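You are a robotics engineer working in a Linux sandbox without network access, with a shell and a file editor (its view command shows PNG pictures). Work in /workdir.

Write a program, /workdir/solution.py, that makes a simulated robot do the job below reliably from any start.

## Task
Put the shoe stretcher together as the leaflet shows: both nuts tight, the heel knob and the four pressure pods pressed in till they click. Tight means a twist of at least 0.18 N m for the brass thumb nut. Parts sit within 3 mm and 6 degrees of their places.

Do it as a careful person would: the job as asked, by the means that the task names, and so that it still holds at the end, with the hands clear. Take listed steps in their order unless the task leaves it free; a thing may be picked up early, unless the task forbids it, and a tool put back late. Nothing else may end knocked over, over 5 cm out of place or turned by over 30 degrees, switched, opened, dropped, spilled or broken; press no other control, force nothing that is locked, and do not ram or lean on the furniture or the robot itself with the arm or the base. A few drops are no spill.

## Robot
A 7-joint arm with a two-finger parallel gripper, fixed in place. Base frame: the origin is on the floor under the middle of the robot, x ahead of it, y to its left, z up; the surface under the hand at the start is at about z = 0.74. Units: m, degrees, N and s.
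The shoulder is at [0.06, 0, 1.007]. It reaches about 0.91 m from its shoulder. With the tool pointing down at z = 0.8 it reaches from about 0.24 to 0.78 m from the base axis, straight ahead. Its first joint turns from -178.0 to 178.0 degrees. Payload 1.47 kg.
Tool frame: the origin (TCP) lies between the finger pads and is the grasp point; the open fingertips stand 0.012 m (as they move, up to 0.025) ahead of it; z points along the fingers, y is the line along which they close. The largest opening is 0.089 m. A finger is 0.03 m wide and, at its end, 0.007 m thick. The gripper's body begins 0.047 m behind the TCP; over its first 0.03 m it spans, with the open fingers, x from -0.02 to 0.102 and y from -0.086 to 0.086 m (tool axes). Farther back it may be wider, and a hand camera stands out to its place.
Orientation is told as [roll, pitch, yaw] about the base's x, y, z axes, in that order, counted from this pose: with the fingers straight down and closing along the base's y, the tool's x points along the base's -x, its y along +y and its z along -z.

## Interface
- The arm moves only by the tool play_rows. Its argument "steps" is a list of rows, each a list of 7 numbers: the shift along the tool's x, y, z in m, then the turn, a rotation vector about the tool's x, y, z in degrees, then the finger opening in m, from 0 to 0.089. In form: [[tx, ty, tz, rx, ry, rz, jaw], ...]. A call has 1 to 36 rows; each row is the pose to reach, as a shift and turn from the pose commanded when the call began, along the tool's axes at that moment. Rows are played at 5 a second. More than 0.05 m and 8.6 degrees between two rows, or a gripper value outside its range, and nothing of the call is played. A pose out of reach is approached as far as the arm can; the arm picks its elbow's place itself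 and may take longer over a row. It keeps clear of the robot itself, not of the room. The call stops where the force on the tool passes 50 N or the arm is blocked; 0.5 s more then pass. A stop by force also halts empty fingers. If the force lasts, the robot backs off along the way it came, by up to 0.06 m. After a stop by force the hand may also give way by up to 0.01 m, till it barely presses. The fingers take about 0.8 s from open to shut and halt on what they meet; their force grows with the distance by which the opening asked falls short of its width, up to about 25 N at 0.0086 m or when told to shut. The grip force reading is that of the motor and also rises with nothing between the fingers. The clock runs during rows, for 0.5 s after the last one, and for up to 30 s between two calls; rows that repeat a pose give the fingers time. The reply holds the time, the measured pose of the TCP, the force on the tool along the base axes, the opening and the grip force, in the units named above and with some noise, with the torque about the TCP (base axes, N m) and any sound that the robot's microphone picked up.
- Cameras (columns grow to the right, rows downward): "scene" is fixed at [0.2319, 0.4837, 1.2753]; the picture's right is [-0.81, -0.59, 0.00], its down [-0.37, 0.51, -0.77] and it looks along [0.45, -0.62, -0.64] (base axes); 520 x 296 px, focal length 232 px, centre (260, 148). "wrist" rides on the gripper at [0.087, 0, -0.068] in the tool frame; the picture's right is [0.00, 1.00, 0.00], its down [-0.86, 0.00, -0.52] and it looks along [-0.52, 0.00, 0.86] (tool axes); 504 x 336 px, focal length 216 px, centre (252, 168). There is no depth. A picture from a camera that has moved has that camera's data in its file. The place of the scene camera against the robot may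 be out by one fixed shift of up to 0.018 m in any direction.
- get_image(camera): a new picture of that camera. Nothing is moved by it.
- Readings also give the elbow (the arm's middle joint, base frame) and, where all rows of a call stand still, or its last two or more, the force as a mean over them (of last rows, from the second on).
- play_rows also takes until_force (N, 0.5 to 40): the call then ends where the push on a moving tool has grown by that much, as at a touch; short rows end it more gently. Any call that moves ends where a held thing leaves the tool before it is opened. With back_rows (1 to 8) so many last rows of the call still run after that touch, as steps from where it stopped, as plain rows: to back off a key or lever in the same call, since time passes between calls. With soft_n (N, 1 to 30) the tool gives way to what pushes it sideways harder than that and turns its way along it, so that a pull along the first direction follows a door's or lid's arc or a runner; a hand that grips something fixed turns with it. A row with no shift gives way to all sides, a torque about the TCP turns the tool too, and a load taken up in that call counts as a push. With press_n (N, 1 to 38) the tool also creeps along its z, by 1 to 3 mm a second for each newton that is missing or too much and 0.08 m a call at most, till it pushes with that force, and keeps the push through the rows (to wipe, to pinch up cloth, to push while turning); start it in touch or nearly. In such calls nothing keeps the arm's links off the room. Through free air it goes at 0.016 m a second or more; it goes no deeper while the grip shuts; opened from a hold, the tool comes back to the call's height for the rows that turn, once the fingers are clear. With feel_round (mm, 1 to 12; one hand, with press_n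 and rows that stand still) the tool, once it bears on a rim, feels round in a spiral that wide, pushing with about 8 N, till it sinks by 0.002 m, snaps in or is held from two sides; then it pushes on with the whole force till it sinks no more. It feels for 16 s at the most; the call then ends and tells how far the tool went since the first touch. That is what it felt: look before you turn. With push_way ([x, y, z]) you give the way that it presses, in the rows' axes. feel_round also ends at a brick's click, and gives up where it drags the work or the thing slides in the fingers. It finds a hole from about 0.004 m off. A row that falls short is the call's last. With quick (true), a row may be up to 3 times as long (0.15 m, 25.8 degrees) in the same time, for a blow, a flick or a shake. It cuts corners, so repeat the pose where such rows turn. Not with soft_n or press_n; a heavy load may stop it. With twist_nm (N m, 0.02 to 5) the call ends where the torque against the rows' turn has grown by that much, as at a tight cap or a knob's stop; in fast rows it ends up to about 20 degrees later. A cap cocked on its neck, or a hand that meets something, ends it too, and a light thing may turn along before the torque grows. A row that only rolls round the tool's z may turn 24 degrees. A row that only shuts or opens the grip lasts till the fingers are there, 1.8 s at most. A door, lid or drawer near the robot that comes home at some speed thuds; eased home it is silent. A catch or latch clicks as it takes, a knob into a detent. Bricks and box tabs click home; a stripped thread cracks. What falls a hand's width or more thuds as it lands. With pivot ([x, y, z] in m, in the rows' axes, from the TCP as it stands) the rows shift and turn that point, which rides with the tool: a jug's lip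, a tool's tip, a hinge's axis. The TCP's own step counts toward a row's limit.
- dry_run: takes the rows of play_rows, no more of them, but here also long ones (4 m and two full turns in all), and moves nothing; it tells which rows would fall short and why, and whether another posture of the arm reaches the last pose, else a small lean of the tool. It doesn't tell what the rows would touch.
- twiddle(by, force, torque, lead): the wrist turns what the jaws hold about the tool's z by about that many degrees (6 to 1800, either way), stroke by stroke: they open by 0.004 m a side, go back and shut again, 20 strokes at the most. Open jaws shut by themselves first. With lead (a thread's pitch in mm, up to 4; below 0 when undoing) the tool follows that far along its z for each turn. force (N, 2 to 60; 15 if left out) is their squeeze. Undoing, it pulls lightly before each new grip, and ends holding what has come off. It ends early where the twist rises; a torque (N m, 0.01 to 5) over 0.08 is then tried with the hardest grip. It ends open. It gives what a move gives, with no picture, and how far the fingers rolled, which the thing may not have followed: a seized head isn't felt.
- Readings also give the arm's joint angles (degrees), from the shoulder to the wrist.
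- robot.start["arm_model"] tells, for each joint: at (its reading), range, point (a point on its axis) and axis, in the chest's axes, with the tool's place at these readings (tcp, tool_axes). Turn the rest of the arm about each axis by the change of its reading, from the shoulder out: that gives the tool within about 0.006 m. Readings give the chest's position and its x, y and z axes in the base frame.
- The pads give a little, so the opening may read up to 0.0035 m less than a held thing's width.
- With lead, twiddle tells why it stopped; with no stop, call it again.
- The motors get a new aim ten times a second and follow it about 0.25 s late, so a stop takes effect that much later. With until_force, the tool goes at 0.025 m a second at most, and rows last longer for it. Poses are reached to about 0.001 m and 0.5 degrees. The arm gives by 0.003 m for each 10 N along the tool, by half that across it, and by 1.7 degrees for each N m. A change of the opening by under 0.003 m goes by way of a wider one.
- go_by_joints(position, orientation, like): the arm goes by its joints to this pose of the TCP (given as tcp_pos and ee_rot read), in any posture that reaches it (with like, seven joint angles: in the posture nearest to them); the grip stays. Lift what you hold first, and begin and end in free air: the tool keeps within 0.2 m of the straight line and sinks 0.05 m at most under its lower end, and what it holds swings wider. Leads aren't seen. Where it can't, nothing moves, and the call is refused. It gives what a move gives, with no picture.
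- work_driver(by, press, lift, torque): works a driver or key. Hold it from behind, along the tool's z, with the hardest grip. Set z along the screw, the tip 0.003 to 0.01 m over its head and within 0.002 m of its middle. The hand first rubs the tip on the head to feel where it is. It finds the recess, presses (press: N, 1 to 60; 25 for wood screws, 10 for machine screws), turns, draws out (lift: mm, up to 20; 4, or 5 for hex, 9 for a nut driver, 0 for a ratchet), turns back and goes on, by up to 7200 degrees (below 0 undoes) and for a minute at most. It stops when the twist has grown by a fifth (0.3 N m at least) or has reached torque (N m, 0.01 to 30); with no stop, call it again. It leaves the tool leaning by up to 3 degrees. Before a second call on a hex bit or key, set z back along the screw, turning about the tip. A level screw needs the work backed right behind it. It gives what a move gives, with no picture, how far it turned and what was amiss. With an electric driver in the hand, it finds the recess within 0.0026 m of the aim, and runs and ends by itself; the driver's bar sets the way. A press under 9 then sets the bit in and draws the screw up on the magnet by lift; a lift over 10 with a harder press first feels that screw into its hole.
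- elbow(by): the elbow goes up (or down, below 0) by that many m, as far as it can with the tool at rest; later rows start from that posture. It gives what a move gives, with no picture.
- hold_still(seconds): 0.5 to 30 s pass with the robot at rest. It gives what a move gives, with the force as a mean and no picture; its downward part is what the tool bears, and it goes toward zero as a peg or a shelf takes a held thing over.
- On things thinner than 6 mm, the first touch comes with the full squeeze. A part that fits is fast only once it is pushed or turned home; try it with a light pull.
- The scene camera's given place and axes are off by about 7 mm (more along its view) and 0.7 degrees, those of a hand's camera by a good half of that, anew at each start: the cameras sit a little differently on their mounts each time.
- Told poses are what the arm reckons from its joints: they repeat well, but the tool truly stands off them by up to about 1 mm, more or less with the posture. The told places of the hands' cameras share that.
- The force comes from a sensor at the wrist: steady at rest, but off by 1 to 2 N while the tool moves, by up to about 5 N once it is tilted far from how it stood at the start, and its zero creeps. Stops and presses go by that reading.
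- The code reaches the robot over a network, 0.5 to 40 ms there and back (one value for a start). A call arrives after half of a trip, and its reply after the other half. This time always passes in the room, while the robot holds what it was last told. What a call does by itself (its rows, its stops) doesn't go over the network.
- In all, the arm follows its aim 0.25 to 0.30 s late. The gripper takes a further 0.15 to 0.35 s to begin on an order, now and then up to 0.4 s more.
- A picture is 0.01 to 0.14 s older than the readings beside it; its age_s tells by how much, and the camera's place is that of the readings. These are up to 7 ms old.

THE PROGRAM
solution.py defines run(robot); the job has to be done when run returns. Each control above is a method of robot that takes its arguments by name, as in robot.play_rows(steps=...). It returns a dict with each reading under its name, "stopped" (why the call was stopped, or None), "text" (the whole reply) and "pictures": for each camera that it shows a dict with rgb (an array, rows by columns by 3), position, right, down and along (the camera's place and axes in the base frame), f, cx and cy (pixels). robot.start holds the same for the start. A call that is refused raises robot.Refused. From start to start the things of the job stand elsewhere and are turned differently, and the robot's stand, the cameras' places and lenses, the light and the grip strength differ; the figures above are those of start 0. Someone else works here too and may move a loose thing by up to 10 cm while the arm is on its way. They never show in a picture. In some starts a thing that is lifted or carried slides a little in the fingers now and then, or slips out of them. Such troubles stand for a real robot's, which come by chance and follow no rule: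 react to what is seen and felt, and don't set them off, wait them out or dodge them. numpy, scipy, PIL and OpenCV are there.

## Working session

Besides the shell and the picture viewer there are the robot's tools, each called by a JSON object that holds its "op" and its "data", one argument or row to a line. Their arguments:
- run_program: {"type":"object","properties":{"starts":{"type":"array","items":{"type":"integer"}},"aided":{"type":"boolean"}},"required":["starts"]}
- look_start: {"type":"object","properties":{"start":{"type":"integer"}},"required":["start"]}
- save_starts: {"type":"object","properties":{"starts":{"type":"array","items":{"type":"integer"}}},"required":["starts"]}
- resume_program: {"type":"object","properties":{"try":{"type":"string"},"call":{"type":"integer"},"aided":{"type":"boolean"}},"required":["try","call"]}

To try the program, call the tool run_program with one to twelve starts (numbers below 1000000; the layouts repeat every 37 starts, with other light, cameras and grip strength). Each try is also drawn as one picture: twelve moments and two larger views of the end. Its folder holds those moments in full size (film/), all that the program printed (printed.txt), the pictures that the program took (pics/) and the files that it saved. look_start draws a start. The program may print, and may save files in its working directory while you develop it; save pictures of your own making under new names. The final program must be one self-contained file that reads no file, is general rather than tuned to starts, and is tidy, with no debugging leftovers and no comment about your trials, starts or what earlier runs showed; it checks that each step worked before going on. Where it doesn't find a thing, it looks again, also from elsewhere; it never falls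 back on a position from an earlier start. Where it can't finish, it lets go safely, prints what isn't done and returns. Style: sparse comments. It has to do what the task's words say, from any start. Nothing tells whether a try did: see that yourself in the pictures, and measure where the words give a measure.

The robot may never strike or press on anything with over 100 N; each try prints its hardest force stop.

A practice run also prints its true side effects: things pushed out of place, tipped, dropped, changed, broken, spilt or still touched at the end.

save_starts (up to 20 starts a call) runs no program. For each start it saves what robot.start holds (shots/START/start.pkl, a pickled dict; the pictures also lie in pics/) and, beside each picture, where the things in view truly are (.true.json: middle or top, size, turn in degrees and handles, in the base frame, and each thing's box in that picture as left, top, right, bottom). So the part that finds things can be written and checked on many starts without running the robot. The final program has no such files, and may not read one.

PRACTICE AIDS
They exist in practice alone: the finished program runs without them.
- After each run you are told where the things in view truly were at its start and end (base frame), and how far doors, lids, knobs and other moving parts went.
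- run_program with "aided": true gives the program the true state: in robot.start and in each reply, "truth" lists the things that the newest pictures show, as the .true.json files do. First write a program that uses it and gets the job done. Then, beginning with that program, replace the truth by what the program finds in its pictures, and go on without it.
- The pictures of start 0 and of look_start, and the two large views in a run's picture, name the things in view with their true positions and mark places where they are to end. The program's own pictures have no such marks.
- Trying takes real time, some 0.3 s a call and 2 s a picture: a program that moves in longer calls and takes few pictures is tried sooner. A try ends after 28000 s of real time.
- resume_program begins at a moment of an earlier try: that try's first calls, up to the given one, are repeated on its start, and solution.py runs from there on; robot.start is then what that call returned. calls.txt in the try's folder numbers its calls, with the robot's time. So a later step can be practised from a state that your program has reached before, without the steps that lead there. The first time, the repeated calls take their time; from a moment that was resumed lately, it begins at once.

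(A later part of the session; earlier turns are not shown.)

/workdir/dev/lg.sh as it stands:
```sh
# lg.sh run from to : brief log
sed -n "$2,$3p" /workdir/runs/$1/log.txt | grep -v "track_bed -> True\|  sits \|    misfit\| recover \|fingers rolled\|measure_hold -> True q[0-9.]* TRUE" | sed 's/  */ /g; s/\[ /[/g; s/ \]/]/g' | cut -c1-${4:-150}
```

View /workdir/pics/m.png

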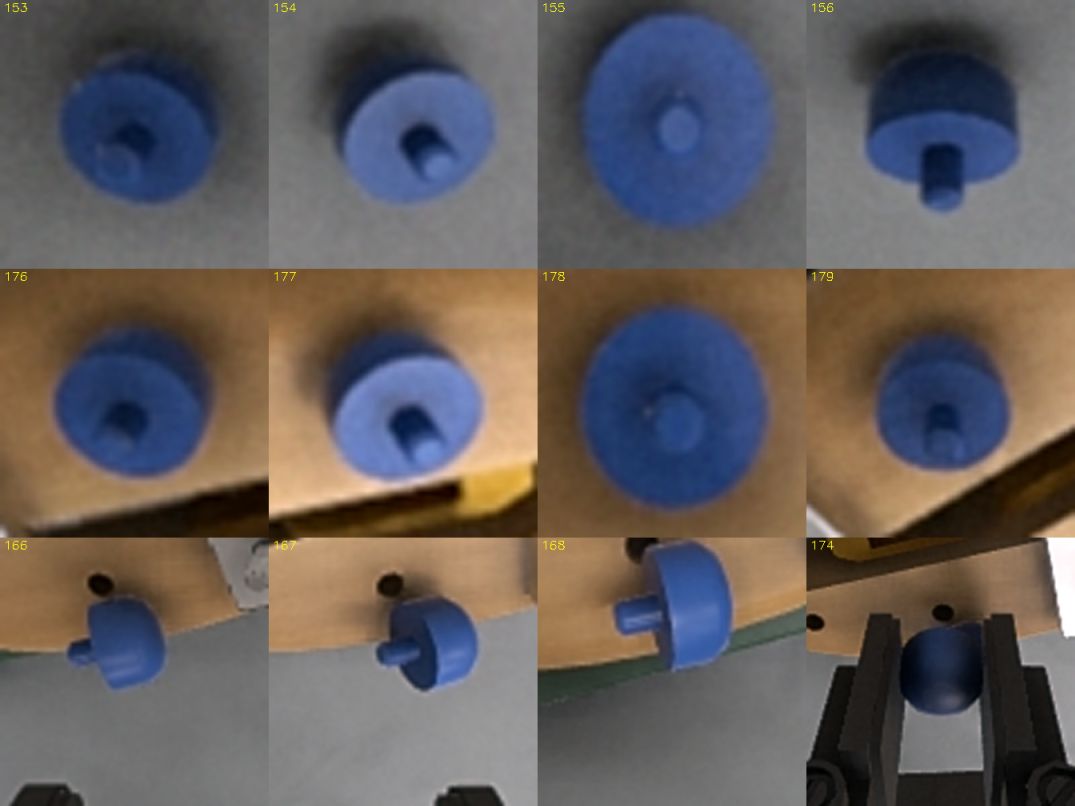

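```bash
cd /workdir; for r in runs/01[5-8]*; do awk -v r=$r '/========/{s=$0; sub(/.*======== /,"",s)} /plan ->/{p=$0; sub(/.*plan -> /,"",p); sub(/ at.*/,"",p)} /feel_round/{print substr(r,6), s, $1, p}' $r/log.txt; done | awk '{k=$1" "$2" "$3; if(k!=l) print; l=k}'; echo; sh dev/lg.sh 018_start47 62 130 | grep -v "inspect\|elbow\|out of reach\|release at"| head -24; echo;  sh dev/lg.sh 018_start48 52 200 | grep -v "inspect\|elbow\|out of reach\|release at" | head -50
```

```text
015_start1 heel block 195.8 w54 (0, 0)>(0, 0)
015_start1 left toe block 251.6 w40 (0, 0)>(0, 0)
015_start16 right toe block 407.3 w40 (0, 0)>(0, 0)
015_start18 wedge 111.3 w16 (0, 0)>(0, 0)
015_start18 heel block 199.2 w54 (0, 0)>(0, 0)
015_start18 heel knob 859.4 w20 (10, 0)>(10, 0)
015_start5 wedge 98.6 w16 (0, 0)>(0, 0)
015_start5 heel block 183.8 w54 (0, 0)>(0, 0)
015_start5 blue pod 867.4 w21 (0, 0)>(0, 0)
015_start5 orange pod 980.4 w16 (0, 0)>(0, 0)
015_start6 left toe block 211.6 w40 (0, 0)>(0, 0)
015_start7 orange pod 971.4 w16 (0, 0)>(0, 0)
017_start14 left toe block 393.8 w40 (0, 0)>(0, 0)
017_start14 right toe block 519.4 w40 (0, 0)>(0, 0)
017_start17 wedge 209.7 w40 (65, 0)>(-25, 0)
017_start17 heel block 388.6 w54 (0, 0)>(0, 0)
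017_start37 wedge 195.1 w16 (65, 0)>(-25, 0)
017_start37 heel block 460.0 w54 (0, 0)>(0, 0)
017_start39 heel block 361.8 w54 (0, 0)>(0, 0)
017_start39 right toe block 516.7 w40 (0, 0)>(0, 0)
017_start39 thumb nut 658.5 w26 (65, 0)>(-25, 0)
017_start41 wedge 266.0 w16 (0, 0)>(0, 0)
018_start45 blue pod 1125.6 w21 (0, 0)>(0, 0)
018_start46 heel block 250.9 w54 (0, 0)>(0, 0)
018_start46 left toe block 314.9 w40 (0, 0)>(0, 0)
018_start47 heel block 377.7 w54 (0, 0)>(0, 0)
018_start47 left toe block 681.9 w40 (65, 0)>(-25, 0)
018_start48 heel block 234.6 w54 (0, 0)>(0, 0)
018_start48 left toe block 298.1 w40 (0, 0)>(0, 0)
018_start48 heel block 1088.9 w54 (0, 0)>(0, 0)
018_start48 right toe block 1206.6 w40 (0, 0)>(0, 0)
018_start48 orange pod 1656.6 w16 (0, 0)>(0, 0)
018_start49 heel block 692.0 w54 (0, 0)>(0, 0)
018_start49 left toe block 1005.8 w40 (65, 0)>(-25, 0)
018_start49 right toe block 1571.8 w40 (65, 0)>(-25, 0)
018_start50 left toe block 337.9 w40 (0, 0)>(0, 0)
018_start51 left toe block 351.3 w40 (0, 0)>(0, 0)
018_start51 blue pod 979.2 w21 (-37, 0)>(5, 0)

 393.4 c175 #58 misfit -> [1. -1.1] TRUE d[0.5 0.9 1.1] yaw -93.0 tilt 11 
 393.4 c175 #58 bring ======== left toe block
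 404.3 c181 #61 find -> [530.2 153. 18.] yaw -52.4 tilt 0.0 q0.74 TRUE d[-0.2 0. 0.] yaw -53.0 tilt 0 [26.1s]
 404.3 c181 #61 plan -> w40 (0, 0)>(0, 0) at [12.5 -0.5 21.9] g53,53 SEAT 
 449.1 c188 #63 pick -> gap 39.3 off [0.3 -0.3 0.1] [-0. 0. 0.1] 
 453.0 c189 #63 DROP left toe block [-123. 63.8 113.5]
 455.2 c190 #63 ~ [567.4 -65.4 113.4] g64.0 {'heard': 'thud'}
 505.6 c218 #75 find -> [549.7 -79.4 32.] yaw -91.6 tilt 0.0 q0.83 TRUE d[0.3 0.4 1.] yaw -92.0 tilt 0 
 505.6 c218 #75 plan -> w34 (0, 0)>ROUGH at [72.7 -8. 34.4] g42,42 
 539.7 c227 #77 pick -> gap 33.5 off [0.1 4.1 3.2] [-0.7 -0.4 0.7] 
 539.7 c227 #77 put_aside 
 541.9 c228 #77 ~ [547.8 31.4 129.] g0.0 stopped in row 6: the held thing left the tool 
 541.9 c228 #77 !! put_aside Setback it slipped out of the fingers
 590.6 c255 #89 find -> [605.3 12.4 18.] yaw -95.6 tilt 180.0 q0.77 TRUE d[0.7 0.6 -0.] yaw -96.0 tilt 180 
 590.6 c255 #89 plan -> w40 (-35, 0)>(55, 0) at [9.7 0.5 17.4] g53,53 regrasp [410. 350. 72.5] yaw 150.0 tilt 90.0 
 614.6 c264 #91 pick -> gap 40.0 off [-0.6 0.8 -0.1] [-0.2 -0.3 0.3] 
 625.1 c267 #92 ~ [394.4 361.3 75.5] g40.0 stopped in row 13: touch 
 637.4 c275 #95 find -> [411.1 351. 72.5] yaw 150.0 tilt 90.0 q0.79 TRUE d[-0.1 1. -0.5] yaw 178.0 tilt 90 
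 637.4 c275 #95 plan -> w40 (65, 0)>(-25, 0) at [13.8 -0.5 22.5] g53,53 SEAT 
 659.6 c284 #97 pick -> gap 38.5 off [-0. -0.7 0.5] [0.1 -0.1 0.] 
 675.5 c291 #98 ~ [520.8 -261.8 115.6] g38.5 stopped in row 5: touch 
 677.0 c292 #98 ~ [520.6 -262.4 114.] g38.5 stopped in row 4: touch 
 681.9 c293 #98 ~ [521. -265.8 93.3] g38.5 stopped in row 5: it sank and bears again, or is held from two sides {'the tool went since the first touch'
 681.9 c293 #98 press -> (8,) {'feel_round': 3} [521. -265.8 93.3] tip 69.3 F[-0.3 -1.5 3.3] 

 307.9 c146 #46 misfit -> [0.9 -1.] TRUE d[-1.3 -0.5 1.] yaw -49.0 tilt 0 
 307.9 c146 #46 bring ======== right toe block
 321.0 c152 #49 find -> [34.4 587.1 18.] yaw -46.5 tilt 0.0 q0.82 TRUE d[0.6 -0.1 0.] yaw -47.0 tilt 0 
 321.0 c152 #49 plan -> w40 (0, 0)>(0, 0) at [-12.5 -0.5 21.9] g53,44 SEAT 
 351.7 c161 #51 pick -> gap 39.1 off [-0.2 -0.4 0.1] [-0.1 -0.2 0.2] 
 358.6 c163 #51 DROP right toe block [-12.6 -22. 145.3]
 360.5 c164 #51 ~ [338. 409.9 145.3] g64.1 {'heard': 'thud'}
 376.1 c174 #54 track_bed -> False [0. 0.] 0.00 
 376.1 c174 #54 refind_bed 
 413.5 c184 #59 track_bed -> False [0. 0.] 0.00 
 413.5 c184 #59 refind_bed 
 450.4 c198 #66 !! bring Dislodged 1
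 450.4 c198 #66 bring ASIDE ======== right toe block
 462.0 c205 #69 track_bed -> False [-0. -0.] 0.00 
 462.0 c205 #69 refind_bed 
 494.8 c217 #75 track_bed -> False [-0. -0.] 0.00 
 494.8 c217 #75 refind_bed 
 536.9 c229 #81 track_bed -> False [-0. -0.] 0.00 
 536.9 c229 #81 refind_bed 
 548.0 c235 #84 find -> [348.5 407. 50.1] yaw -35.8 tilt 46.2 q0.61 TRUE d[0.5 0. 1.9] yaw -36.0 tilt 45 [42.2s]
 548.0 c235 #84 plan -> w26 (0, 0)>ROUGH at [-69.3 10.8 36.1] g38,38 
 593.7 c244 #86 pick -> gap 24.9 off [-3.8 -3.1 0.6] [-0. -0.1 0.3] 
 593.7 c244 #86 put_aside 
 595.7 c245 #86 ~ [422.4 375.7 152.3] g0.0 stopped in row 5: the held thing left the tool 
 595.7 c245 #86 !! put_aside Setback it slipped out of the fingers
 716.8 c278 #101 track_bed -> False [0. 0.] 0.00 
 716.8 c278 #101 refind_bed 
 813.2 c302 #113 sweep 
 855.0 c327 #125 track_bed -> False [-0. 0.] -0.00 
 855.0 c327 #125 refind_bed 
 865.4 c334 #128 find -> [358.1 446.3 53.9] yaw -87.0 tilt 25.4 q0.79 TRUE d[-0.1 -0.3 1.1] yaw -87.0 tilt 25 [151.1s]
 865.4 c334 #128 plan -> w40 (-16, 20)>(0, 0) at [-12.5 -0.5 20.4] g44,53 regrasp [260. 680. 18.] yaw -30.0 tilt 0.0 
 909.5 c342 #130 pick -> gap 39.7 off [-0.6 0.1 -0.9] [0.1 0. -0.] 
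 930.6 c353 #134 find -> [261.2 679.4 18.] yaw -30.4 tilt 0.0 q0.82 TRUE d[-0.2 -0.4 0.] yaw -30.0 tilt 0 
 930.6 c353 #134 bring ASIDE ======== left toe block
 941.0 c359 #137 find -> [439.1 369.2 32.2] yaw -49.9 tilt 0.0 q0.80 TRUE d[-1.1 -0.2 0.8] yaw -50.0 tilt 0 [5.4s]
 941.0 c359 #137 plan -> w37 (0, 0)>ROUGH at [-4.1 3.2 35.2] g49,49 
 958.6 c365 #139 pick -> gap 37.1 off [0.1 0. 0.1] [0.2 0.1 -0.] 
 958.6 c365 #139 put_aside 
 977.6 c376 #143 find -> [680.1 -10. 18.] yaw -95.1 tilt 0.0 q0.79 TRUE d[-1.1 0. 0.] yaw -95.0 tilt 0 
 977.6 c376 #143 bring ASIDE ======== heel block
 990.4 c382 #146 find -> [296.1 492.7 37.2] yaw -49.9 tilt 0.0 q0.89 TRUE d[-0.1 -0.7 -0.2] yaw -50.0 tilt 0 
 990.4 c382 #146 plan -> w54 (0, 0)>(0, 0) at [8.4 0. 5.5] g67,67 regrasp [290. 290. 22.5] yaw -120.0 tilt 0.0 
1008.8 c391 #148 pick -> gap 53.6 off [0.3 0.2 0.7] [0.3 0.1 -0.1] 
1025.2 c402 #152 find -> [290. 290.2 22.5] yaw -120.0 tilt 0.0 q0.77 TRUE d[-1. -0.2 0.5] yaw -120.0 tilt 0 
1025.2 c402 #152 bring ======== spindle
1035.6 c408 #155 find -> [323.4 461.8 33.] yaw -49.9 tilt 0.0 q0.72 TRUE d[-1.4 -0.8 0.] yaw -50.0 tilt 11 
1041.7 c412 #157 misfit -> [1.4 0.3] TRUE d[-1.3 -0.9 -0.3] yaw -50.0 tilt 11 
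1047.3 c416 #159 misfit -> [0.9 -0.3] TRUE d[-1.1 -0.1 -0.2] yaw -49.0 tilt 0 
1047.3 c416 #159 bring ======== heel blockawk: fatal: cannot open file `runs/016_start9/log.txt' for reading: No such file or directory
```

```bash
cd /workdir/dev; wc -l src/*; cat src/a_geo.py src/b_shapes.py src/c_view.py
```

```text
  107 src/a_geo.py
  140 src/b_shapes.py
  195 src/c_view.py
  112 src/d_find.py
  233 src/e_world.py
  169 src/f_arm.py
  179 src/g_plan.py
  176 src/h_pilot.py
  334 src/i_job.py
 1645 total
"""Assembles the shoe stretcher. Lengths are in mm, angles in degrees, z counts from the table."""
from collections import namedtuple
from contextlib import suppress
from functools import cache
from itertools import product, takewhile

import cv2
import numpy as np
from numpy.linalg import inv, norm
from scipy.ndimage import maximum_filter1d
from scipy.spatial import ConvexHull
from scipy.spatial.transform import Rotation

TABLE = np.array([0.0, 0.0, 740.0])
SHOULDER = np.array([60.0, 0.0, 0.0])
UP = np.array([0.0, 0.0, 1.0])
OPEN = 89.0
LIFT = 45


class Unfinished(Exception):
    """A step cannot be done."""


class Setback(Exception):
    """An attempt has failed; another may work."""


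# ---------------------------------------------------------------- geometry

def pose(turn=(0, 0, 0), at=(0, 0, 0)):
    T = np.eye(4)
    T[:3, :3] = cv2.Rodrigues(np.radians(np.asarray(turn, float)))[0]
    T[:3, 3] = at
    return T


def shift(x, y, z):
    return pose(at=(x, y, z))


def rx(angle):
    return pose((angle, 0, 0))


def ry(angle):
    return pose((0, angle, 0))


def rz(angle):
    return pose((0, 0, angle))


def turn_of(T):
    return Rotation.from_matrix(T[:3, :3]).as_rotvec(degrees=True)


def apply(T, points):
    return np.asarray(points) @ T[:3, :3].T + T[:3, 3]


def wrap(angle):
    return (angle + 180) % 360 - 180


def bearing(v):
    return np.degrees(np.arctan2(v[1], v[0]))


def between(a, b):
    return np.degrees(np.arccos(np.clip(np.dot(a, b) / norm(a) / norm(b), -1, 1)))


def swing(a, b):
    """The shortest turn that takes direction a to direction b."""
    axis = np.cross(a, b)
    axis = axis / norm(axis) if norm(axis) > 1e-9 else np.array([0.0, 1.0, 0.0])
    return pose(axis * between(a, b))


def about(point, T):
    return shift(*point) @ T @ shift(*-np.asarray(point))


def apart(A, B):
    """The distance between two poses, a degree counting as a mm."""
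    step = inv(A) @ B
    return max(norm(step[:3, 3]), norm(turn_of(step)))


def box(xs, ys, zs):
    return np.array(list(product(xs, ys, zs)), float)


def ring(x, y, z, radius, count=20):
    a = np.linspace(0, 2 * np.pi, count, endpoint=False)
    return np.c_[x + radius * np.cos(a), y + radius * np.sin(a), np.full(count, float(z))]


def lathe(*profile, x=0, y=0):
    return np.vstack([ring(x, y, z, radius) for radius, z in profile])


def disc(radius):
    return cv2.getStructuringElement(cv2.MORPH_ELLIPSE, (2 * radius + 1, 2 * radius + 1))


# ---------------------------------------------------------------- the things and the hand

class Shape:
    """Convex pieces, plus flat marks (holes, slots, labels) given as (corners, normal, shade).

    It may be set down in any of its rests; it may also be found in one of its perches.
    """

    def __init__(self, name, colour, pieces, steel=(), marks=(), grips=(), rests=((0, 0, 0),), perches=(),
                 axis=None, twins=((0, 0, 0),)):
        self.name, self.colour, self.marks, self.grips = name, colour, list(marks), list(grips)
        self.coloured = len(pieces)
        hulls = [ConvexHull(p) for p in [*pieces, *steel]]
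        self.pieces = [h.points[h.vertices] for h in hulls]
        self.planes = [np.unique(h.equations.round(5), axis=0) for h in hulls]
        self.points = np.vstack(self.pieces)
        self.middle = (self.points.min(0) + self.points.max(0)) / 2
        self.radius = norm(self.points - self.middle, axis=1).max()
        self.sight = max(170, 2.15 * self.radius)
        self.axis = None if axis is None else np.array(axis, float)
        self.twins = [about(self.middle, pose(t)) for t in twins]
        self.rests, self.perches = ([self.laid(pose(t)) for t in turns] for turns in (rests, perches))

    def laid(self, T):
        """T moved so that the thing touches z = 0 with its middle over the origin."""
        x, y, _ = apply(T, self.middle)
        return shift(-x, -y, -apply(T, self.points)[:, 2].min()) @ T


def hole(x, y, z, radius, facing=1, shade=-1):
    return ring(x, y, z, radius), UP * facing, shade


def mirror(points):
    return np.asarray(points) * [1, -1, 1]


def slab(length, width, height, edge):
    a = np.radians([0, 30, 60, 90])
    corner = np.array([(np.cos(u) * np.cos(v), np.sin(u) * np.cos(v), np.sin(v)) for u in a for v in a])
    corner = (corner - 1) * edge + np.array([length, width, height]) / 2
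    return np.vstack([corner * s for s in box(*[(-1, 1)] * 3)]) + UP * height / 2


def plug(name, colour, pieces, width, waist, tilts, shaky_tilts):
    return Shape(name, colour, [*pieces, lathe((1.7, 0), (2.8, 1.5), (2.8, PEG))], axis=UP,
                 rests=np.outer(tilts, Y), perches=np.outer(shaky_tilts, Y), grips=[(box([0], [0], waist), Y, width)])


def heel_block():
    def side(levels, inner):
        return np.array([point for z, r in levels for point in [(0.81 * r, inner, z), (0.81 * r, r, z), *(
            (-r * np.cos(a), r * np.sin(a), z) for a in np.linspace(np.arcsin(inner / r), np.pi / 2, 8))]])

    levels = [(0, 24.8), (6, 27.1), (25, 26.3), (37.3, 24.5), (45, 19.7)]
    leg, roof = side(levels, 4.9), side(levels[2:], 0)
    return Shape('heel block', 'wood', [leg, mirror(leg), np.vstack([roof, mirror(roof)])],
                 marks=[hole(0, 0, 45, 2.9), hole(0, 15, 0, 3.2, -1), hole(0, -15, 0, 3.2, -1),
                        (box([21.7], (-4.9, 4.9), (4, 25.5)), X, -1), (box((-24, 20), (-4.9, 4.9), [0]), -UP, -1)],
                 rests=[UPRIGHT, OVER, (0, 92, 0), (92, 0, 0), (-92, 0, 0), (0, -92, 0)],
                 grips=[(box((2, 10), [0], (10, 20)), Y, 54), (box((-10, 10), (-10, 10), [22.5]), UP, 45),
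                        (box([-2.3], (-6, 6), (10, 26)), X, 48)])


def toe_block(name, side):
    plan = np.array([(0, 0), (0, 35.6), (50, 41), (75, 39.9), (97, 36), (115, 29.3), (130, 20.4), (140, 11.2),
                     (145, 4), (145, 0)])
    levels = [(0, .978, .943), (11, 1, 1), (22.3, .964, .968), (32, .88, .89), (36, .827, .77)]
    body = np.vstack([np.c_[plan * (a, b) - (14, 17), np.full(len(plan), z)] for z, a, b in levels])
    return Shape(name, 'wood', [body * (1, side, 1)],
                 marks=[hole(0, 0, 36, 3.2), hole(44, 0, 36, 2.9), hole(82, -6 * side, 36, 2.9),
                        hole(0, 0, 0, 3.2, -1), hole(64, -6 * side, 0, 3.2, -1)],
                 rests=[UPRIGHT, OVER, (90 * side, 0, 0), (0, -90, 0)], perches=[(-96 * side, 0, 0)],
                 grips=[(box((36, 56), [3 * side], (12, 26)), Y, 40),
                        (box((25, 70), (-11 * side, 7 * side), [18]), UP, 36)])


X, Y = np.eye(3)[:2]
UPRIGHT, OVER = (0, 0, 0), (0, 180, 0)
PEG = 8
PINS = [(x, y * side, top) for x, y, top in [(24, 26, 71.5), (88, 20, 22.7), (-100, 15, 27.6)] for side in (1, -1)]
BED = Shape('stretcher bed', 'green',
            [slab(330.3, 115, 14.8, 4.5), *(box((-154.5, -145.5), (5 * s, 11.8 * s), (14, 40.6)) for s in (1, -1))],
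            steel=[box((65.3, 84.3), (-1.8, 1.8), (15, 20.5)),
                   *(lathe((2.9, 15), (2.9, top), x=x, y=y) for x, y, top in PINS)],
            marks=[(box((-70.3, 0.1), (-51.2, -38.8), [15]), UP, 1), *(hole(*pin, 2.9, shade=1) for pin in PINS[2:])])
WEDGE = Shape('wedge', 'brass',
              [box((-20, 13), (-8, 8), (0, 13.6)), *(box((-20, 13), (4.3 * s, 8 * s), (0, 27)) for s in (1, -1)),
               np.vstack([box((8.7, 13), (-8, 8), (0, 27)), box([20], (-3.8, 3.8), (0, 27))])],
              marks=[(box((-20, 8.7), (-4.3, 4.3), [27]), UP, -1), (box((-10, 10), (-2.2, 2.2), [0]), -UP, -1)],
              rests=[UPRIGHT, OVER, (90, 0, 0), (-90, 0, 0), (0, -90, 0), (0, 90, 0)],
              grips=[(box((-10, 10), [0], (7, 20)), Y, 16.5), (box([0], (-2, 2), (5, 20)), X, 40),
                     (box((-10, 10), (-4, 4), [13.5]), UP, 27)])
HEEL = heel_block()
LEFT_TOE, RIGHT_TOE = toe_block('left toe block', 1), toe_block('right toe block', -1)
LINK = Shape('link', 'steel', [], steel=[slab(77.8, 23.6, 7, 1)],
             marks=[hole(x, 0, z, 3.2, facing) for x in (-26, 26) for z, facing in [(7, 1), (0, -1)]],
             twins=[UPRIGHT, OVER, (180, 0, 0), (0, 0, 180)], grips=[(box((-12, 12), [0], (1, 6)), Y, 24)])
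NUT = Shape('thumb nut', 'brass', [lathe((12.7, 0), (13.1, 1.5), (13.1, 9.3), (12.7, 10.8))],
            marks=[hole(0, 0, 10.8, 2.9), hole(0, 0, 0, 2.9, -1)], axis=UP, rests=[UPRIGHT, (0, 90, 0)],
            grips=[(box([0], [0], (1, 10)), Y, 26)])
KNOB = plug('heel knob', 'brass', [lathe((9.6, 13.7), (9.6, 21), (7.6, 22.8)), lathe((6.8, PEG), (6.8, 14))],
            20, (14, 21), (0, 64, 90, 115), (180,))
BLUE = plug('blue pod', 'blue', [lathe((10.3, 7.8), (10.3, 15.6), (8.2, 19), (4, 21))],
            21, (8, 16), (0, 42, 90, 122), (153, 180))
ORANGE = plug('orange pod', 'orange', [lathe((7.8, 7.8), (7.8, 16), (6.4, 19.2), (3.4, 21))],
              16, (8, 16), (0, 90, 115), (52, 151, 180))
SPINDLE = Shape('spindle', 'red', [apply(ry(90), lathe((8, -140.5), (12.8, -134.7), (12.8, -103.5), (8.9, -95.3)))],
                steel=[apply(ry(90), lathe((r, a), (r, b))) for r, a, b in [(3.7, -95.3, 140.5), (7.5, -78.3, -73)]],
                axis=X, grips=[(box([-18], [0], [0]), Y, 8)])
SPINDLE.rests = [SPINDLE.laid(ry(2.1))]
SPINDLE.perches = [shift(0, 0, 20), shift(0, 0, 33)]
RACK = Shape('pod rack', 'wood', [box((-69, 69), (-43, 43), (0, 14))])
SPINDLE_REST = Shape('spindle rest', 'wood', [box((-90, 90), (-18, 18), (0, 6)),
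                                              *(box((80 * s, 90 * s), (-18, 18), (0, 24)) for s in (1, -1))])
LINK_REST = Shape('link rest', 'wood', [box((-30, 30), (-22, 22), (0, 4)),
                                        *(box((19 * s, 25 * s), (-25, 25), (0, 11)) for s in (1, -1))])
LEAFLET = Shape('leaflet', 'paper', [np.vstack([box((0, 193), (-210, 210), [0]), box([193], (-210, 210), [265])])])
PARTS = [WEDGE, SPINDLE, HEEL, LEFT_TOE, RIGHT_TOE, LINK, NUT, KNOB, BLUE, ORANGE]
SHAPES = [*PARTS, BED, RACK, SPINDLE_REST, LINK_REST]


def tip(gap):
    """How far the fingertips stand ahead of the TCP."""
    return np.sqrt(55 ** 2 - (gap / 2 - 9) ** 2) - 30


def fingers(gap):
    sections = [[(0, 0), (7.5, 0), (0, -9), (7.5, -9)], [(0, -7), (12, -7), (0, -38), (14, -38)],
                [(0, -37), (19, -38), (36, -57), (42, -75), (0, -75)]]
    return [np.array([(x, side * (gap / 2 + y), tip(gap) + z) for y, z in section for x in (-16, 16)])
            for section in sections for side in (1, -1)]


def tool_pose(reading):
    T = shift(*np.array(reading['tcp_pos']) * 1000 - TABLE)
    T[:3, :3] = Rotation.from_euler('xyz', reading['ee_rot'], degrees=True).as_matrix()
    return T @ ry(180)


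# ---------------------------------------------------------------- seeing

# lowest and highest hue, lowest and highest saturation, lowest brightness
COLOURS = {'green': (95, 165, .07, 2, 0), 'wood': (25, 36, .34, .66, 0), 'brass': (35.5, 64, .38, 2, 0),
           'blue': (200, 245, .28, 2, 0), 'orange': (12, 27, .5, 2, 0), 'red': (-12, 12, .35, 2, 0),
           'paper': (5, 55, .05, .2, .9), 'floor': (25, 42, .17, .4, 0), 'table': (-200, 200, -1, .07, .45)}


def paint(image, points, value=1):
    hull = cv2.convexHull(np.round(np.clip(points, -4000, 4000) * 16).astype(np.int32))
    return cv2.fillConvexPoly(image, hull, value, shift=4)


def sample(image, points, outside=0):
    points = np.asarray(points, np.float32)
    flat = points.reshape(len(points), -1, 2)
    values = cv2.remap(image, flat, None, cv2.INTER_LINEAR, borderValue=(outside,) * 3)
    return values.reshape(points.shape[:-1] + image.shape[2:])


def ramp(x, low, high):
    return np.clip((x - low) / (high - low), 0, 1)


class View:
    """A picture of the wrist camera, balanced so that the table is grey and of brightness 1."""

    def __init__(self, picture, tool, gap, camera):
        self.tool, self.camera, self.f = tool, camera, picture['f']
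        self.centre = np.array([picture['cx'], picture['cy']]) - 0.5
        rgb = picture['rgb'].astype(np.float32)
        self.free = np.ones(rgb.shape[:2], np.float32)
        self.free[-16:] = 0
        for piece in fingers(gap):
            paint(self.free, self.project(apply(tool, piece)), 0)
        self.free = cv2.erode(self.free, disc(2), borderValue=0)
        pixels = cv2.blur(rgb, (5, 5))[self.free > 0][::7]
        grey = pixels[(np.ptp(pixels, axis=1) < 0.2 * pixels.max(1)) & (pixels.max(1) > 50)]
        if len(grey) > 2000:
            level = grey.mean(1, keepdims=True)
            camera.grey = np.median(grey / level, axis=0) * np.median(level)
        self.rgb = rgb / np.float32(camera.grey)
        self.hsv = cv2.cvtColor(cv2.GaussianBlur(self.rgb, (0, 0), 0.7) + 0.02, cv2.COLOR_RGB2HSV)
        self.maps = {}

    @property
    def eye(self):
        return self.tool @ self.camera.mount

    def project(self, points, eye=None):
        eye = self.eye if eye is None else eye
        q = (np.asarray(points) - eye[:3, 3]) @ eye[:3, :3]
        return q[..., :2] / np.maximum(q[..., 2:], 5) * self.f + self.centre

    def ground(self, pixels, z):
        eye, q = self.eye, (np.asarray(pixels) - self.centre) / self.f
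        ray = q @ eye[:3, :2].T + eye[:3, 2]
        return eye[:3, 3] + ray * (z - eye[2, 3]) / np.minimum(ray[..., 2:], -1e-3)

    def sees(self, point):
        return sample(self.free, self.project([point]))[0] > 0.5

    def cover(self, things):
        image = np.zeros_like(self.free)
        for thing in things:
            for piece in thing.shape.pieces:
                paint(image, self.project(apply(thing.T, piece)))
        return cv2.dilate(image, disc(2))

    def colour(self, name):
        if name not in self.maps:
            hue, sat, value = cv2.split(self.hsv)
            low, high, pale, deep, dark = COLOURS[name]
            off = np.abs(wrap(hue - (low + high) / 2)) - (high - low) / 2
            self.maps[name] = ramp(off, 1.5, -1.5) * ramp(np.minimum(sat - pale, deep - sat), -.02, .02) * (value > dark)
        return self.maps[name]


def rim(points, view, spacing):
    """Points spaced along the pictured outline of a convex set, their normals, and its sides."""
    pixels = view.project(points)
    order = cv2.convexHull(pixels.astype(np.float32), returnPoints=False)[:, 0]
    after = np.roll(order, -1)
    sides = pixels[after] - pixels[order]
    lengths = norm(sides, axis=1) + 1e-9
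    normals = sides[:, ::-1] * [1, -1] / lengths[:, None]
    ends = np.cumsum(lengths)
    count = int(np.clip(ends[-1] / spacing, 6, 200))
    at = (np.arange(count) + 0.5) * ends[-1] / count
    k = np.searchsorted(ends, at)
    share = ((ends[k] - at) / lengths[k])[:, None]
    return points[order[k]] * share + points[after[k]] * (1 - share), normals[k], (normals, (normals * pixels[order]).sum(1))


def hidden(points, eye, shape, T):
    """Which of the points the thing hides from the eye."""
    points, eye = apply(inv(T), points), apply(inv(T), eye)
    result = np.zeros(len(points), bool)
    for planes in shape.planes:
        start = points @ planes[:, :3].T + planes[:, 3] - 1.0
        rate = (eye - points) @ planes[:, :3].T + 1e-9
        enter = np.where(rate < 0, -start / rate, 0).max(1)
        result |= np.maximum(enter, 0.025) < np.where(rate > 0, -start / rate, 1).min(1)
    return result


def outline(shape, T, view, others=()):
    """Visible edge points of a thing: places, normals in the picture, shades and whether coloured."""
    eye = view.eye[:3, 3]
    rims = [rim(apply(T, piece), view, 8 if shape is SPINDLE and k else 3) for k, piece in enumerate(shape.pieces)]
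    points, normals = np.vstack([r[0] for r in rims]), np.vstack([r[1] for r in rims])
    owner = np.repeat(np.arange(len(rims)), [len(r[0]) for r in rims])
    coloured = owner < shape.coloured
    beside = view.project(points) + normals * 0.7
    keep = np.ones(len(points), bool)
    for k, (_, _, (sides, offsets)) in enumerate(rims):
        keep &= ((beside @ sides.T - offsets).max(1) > 0) | (~coloured & (k < shape.coloured) & (shape is BED))
    rows = [np.c_[points, normals, np.zeros(len(points)), coloured][keep]]
    for corners, normal, shade in shape.marks:
        corners = apply(T, corners)
        if between(T[:3, :3] @ normal, eye - corners[0]) < 68:
            points, normals, _ = rim(corners, view, 2)
            rows.append(np.c_[points, normals, np.tile([shade, 0], (len(points), 1))])
    rows = np.vstack(rows)
    rows = rows[sample(view.free, view.project(rows[:, :3])) > 0.99]
    for other, place in others:
        rows = rows[~hidden(rows[:, :3], eye, other, place)]
    return rows[:, :3], rows[:, 3:5], rows[:, 5], rows[:, 6] > 0


def edges(shape, T, view, span, others=()):
    """Seeks the true edge across each point of the outline, up to span pixels off."""
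    points, normals, shades, coloured = outline(shape, T, view, others)
    if not len(points):
        return points, normals, normals, shades, shades
    steps = np.arange(-np.ceil(span) - 2, np.ceil(span) + 2.1, 0.5)
    pixels = view.project(points)
    lines = pixels[:, None] + normals[:, None] * steps[:, None]
    along = normals[:, None, ::-1] * [0.7, -0.7]
    profile = (sample(view.rgb, lines + along) + sample(view.rgb, lines - along)) / 2
    change = (profile[:, 5:-1] + profile[:, 4:-2] - profile[:, 2:-4] - profile[:, 1:-5]) / 2
    light = change.mean(2)
    strength = np.hypot(light, 1.5 * norm(change - light[..., None], axis=2))
    strength = np.where(shades[:, None] == 0, strength, np.maximum(-shades[:, None] * light, 0))
    match = sample(view.colour(shape.colour), lines) if coloured.any() else np.zeros(lines.shape[:2])
    fall = np.clip(match[:, :-6] - match[:, 6:], -0.2, 1)
    merit = np.sqrt(np.minimum(strength, 0.6)) * np.where(coloured[:, None], 0.35 + 0.65 * fall, 1)
    peak = (strength[:, 1:-1] >= strength[:, :-2]) & (strength[:, 1:-1] > strength[:, 2:])
    merit = merit[:, 1:-1] * peak * np.exp(-0.5 * (steps[4:-4] / span) ** 2)
    row, best = np.arange(len(points)), merit.argmax(1)
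    before, top, after = (strength[row, best + k] for k in range(3))
    offset = steps[4 + best] + np.clip(0.25 * (after - before) / (2 * top - before - after + 1e-9), -0.25, 0.25)
    weight = ramp(top, 0.03, 0.12) * peak[row, best]
    hit = weight * np.exp(-0.6 * offset ** 2) * np.where(coloured, 0.55 + 0.45 * fall[row, best + 1], 1)
    return points, normals, pixels + normals * offset[:, None], weight * (1 + np.abs(shades)), hit


FLAT = np.eye(6)[[0, 1, 5]]
LEVEL = np.eye(6)[[0, 1, 2, 5]]
FREE = np.eye(6)


def nudge(step):
    return pose(step[3:], step[:3])


def refine(shape, T, views, freedom=FLAT, spans=(6, 4, 3, 2, 2), others=(), axes=np.eye(4), stiffness=0):
    """Moves T, along the given freedoms, until the thing's outline lies on the pictured edges."""
    spring, moved = np.eye(len(freedom)) * stiffness, np.zeros(len(freedom))
    for span in spans:
        frame = axes.copy()
        frame[:3, 3] = apply(T, shape.middle)
        trials = [frame @ nudge(f * 0.01) @ inv(frame) for f in freedom]
        slopes, errors, weights = [], [], []
        for view in views:
            points, normals, found, weight, _ = edges(shape, T, view, span, others)
            pixels = view.project(np.array([points, *(apply(t, points) for t in trials)]))
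            slopes.append(((pixels[1:] - pixels[0]) * normals).sum(2).T / 0.01)
            errors.append(((found - pixels[0]) * normals).sum(1))
            weights.append(weight)
        weights.append(np.full(len(freedom), sum(map(np.sum, weights))))
        step = robust_step([*slopes, spring], [*errors, -spring @ moved], weights, span / 4)
        T, moved = frame @ nudge(step @ freedom) @ inv(frame) @ T, moved + step
    return T


def robust_step(slopes, errors, weights, scale):
    slopes, errors, weights = np.vstack(slopes), np.concatenate(errors), np.concatenate(weights)
    step = np.zeros(slopes.shape[1])
    for widen in (3, 2, 1, 1):
        weighted = slopes.T * weights / (1 + ((errors - slopes @ step) / (scale * widen)) ** 2)
        step = np.linalg.solve(weighted @ slopes + 0.05 * np.eye(len(step)), weighted @ errors)
    return step
```

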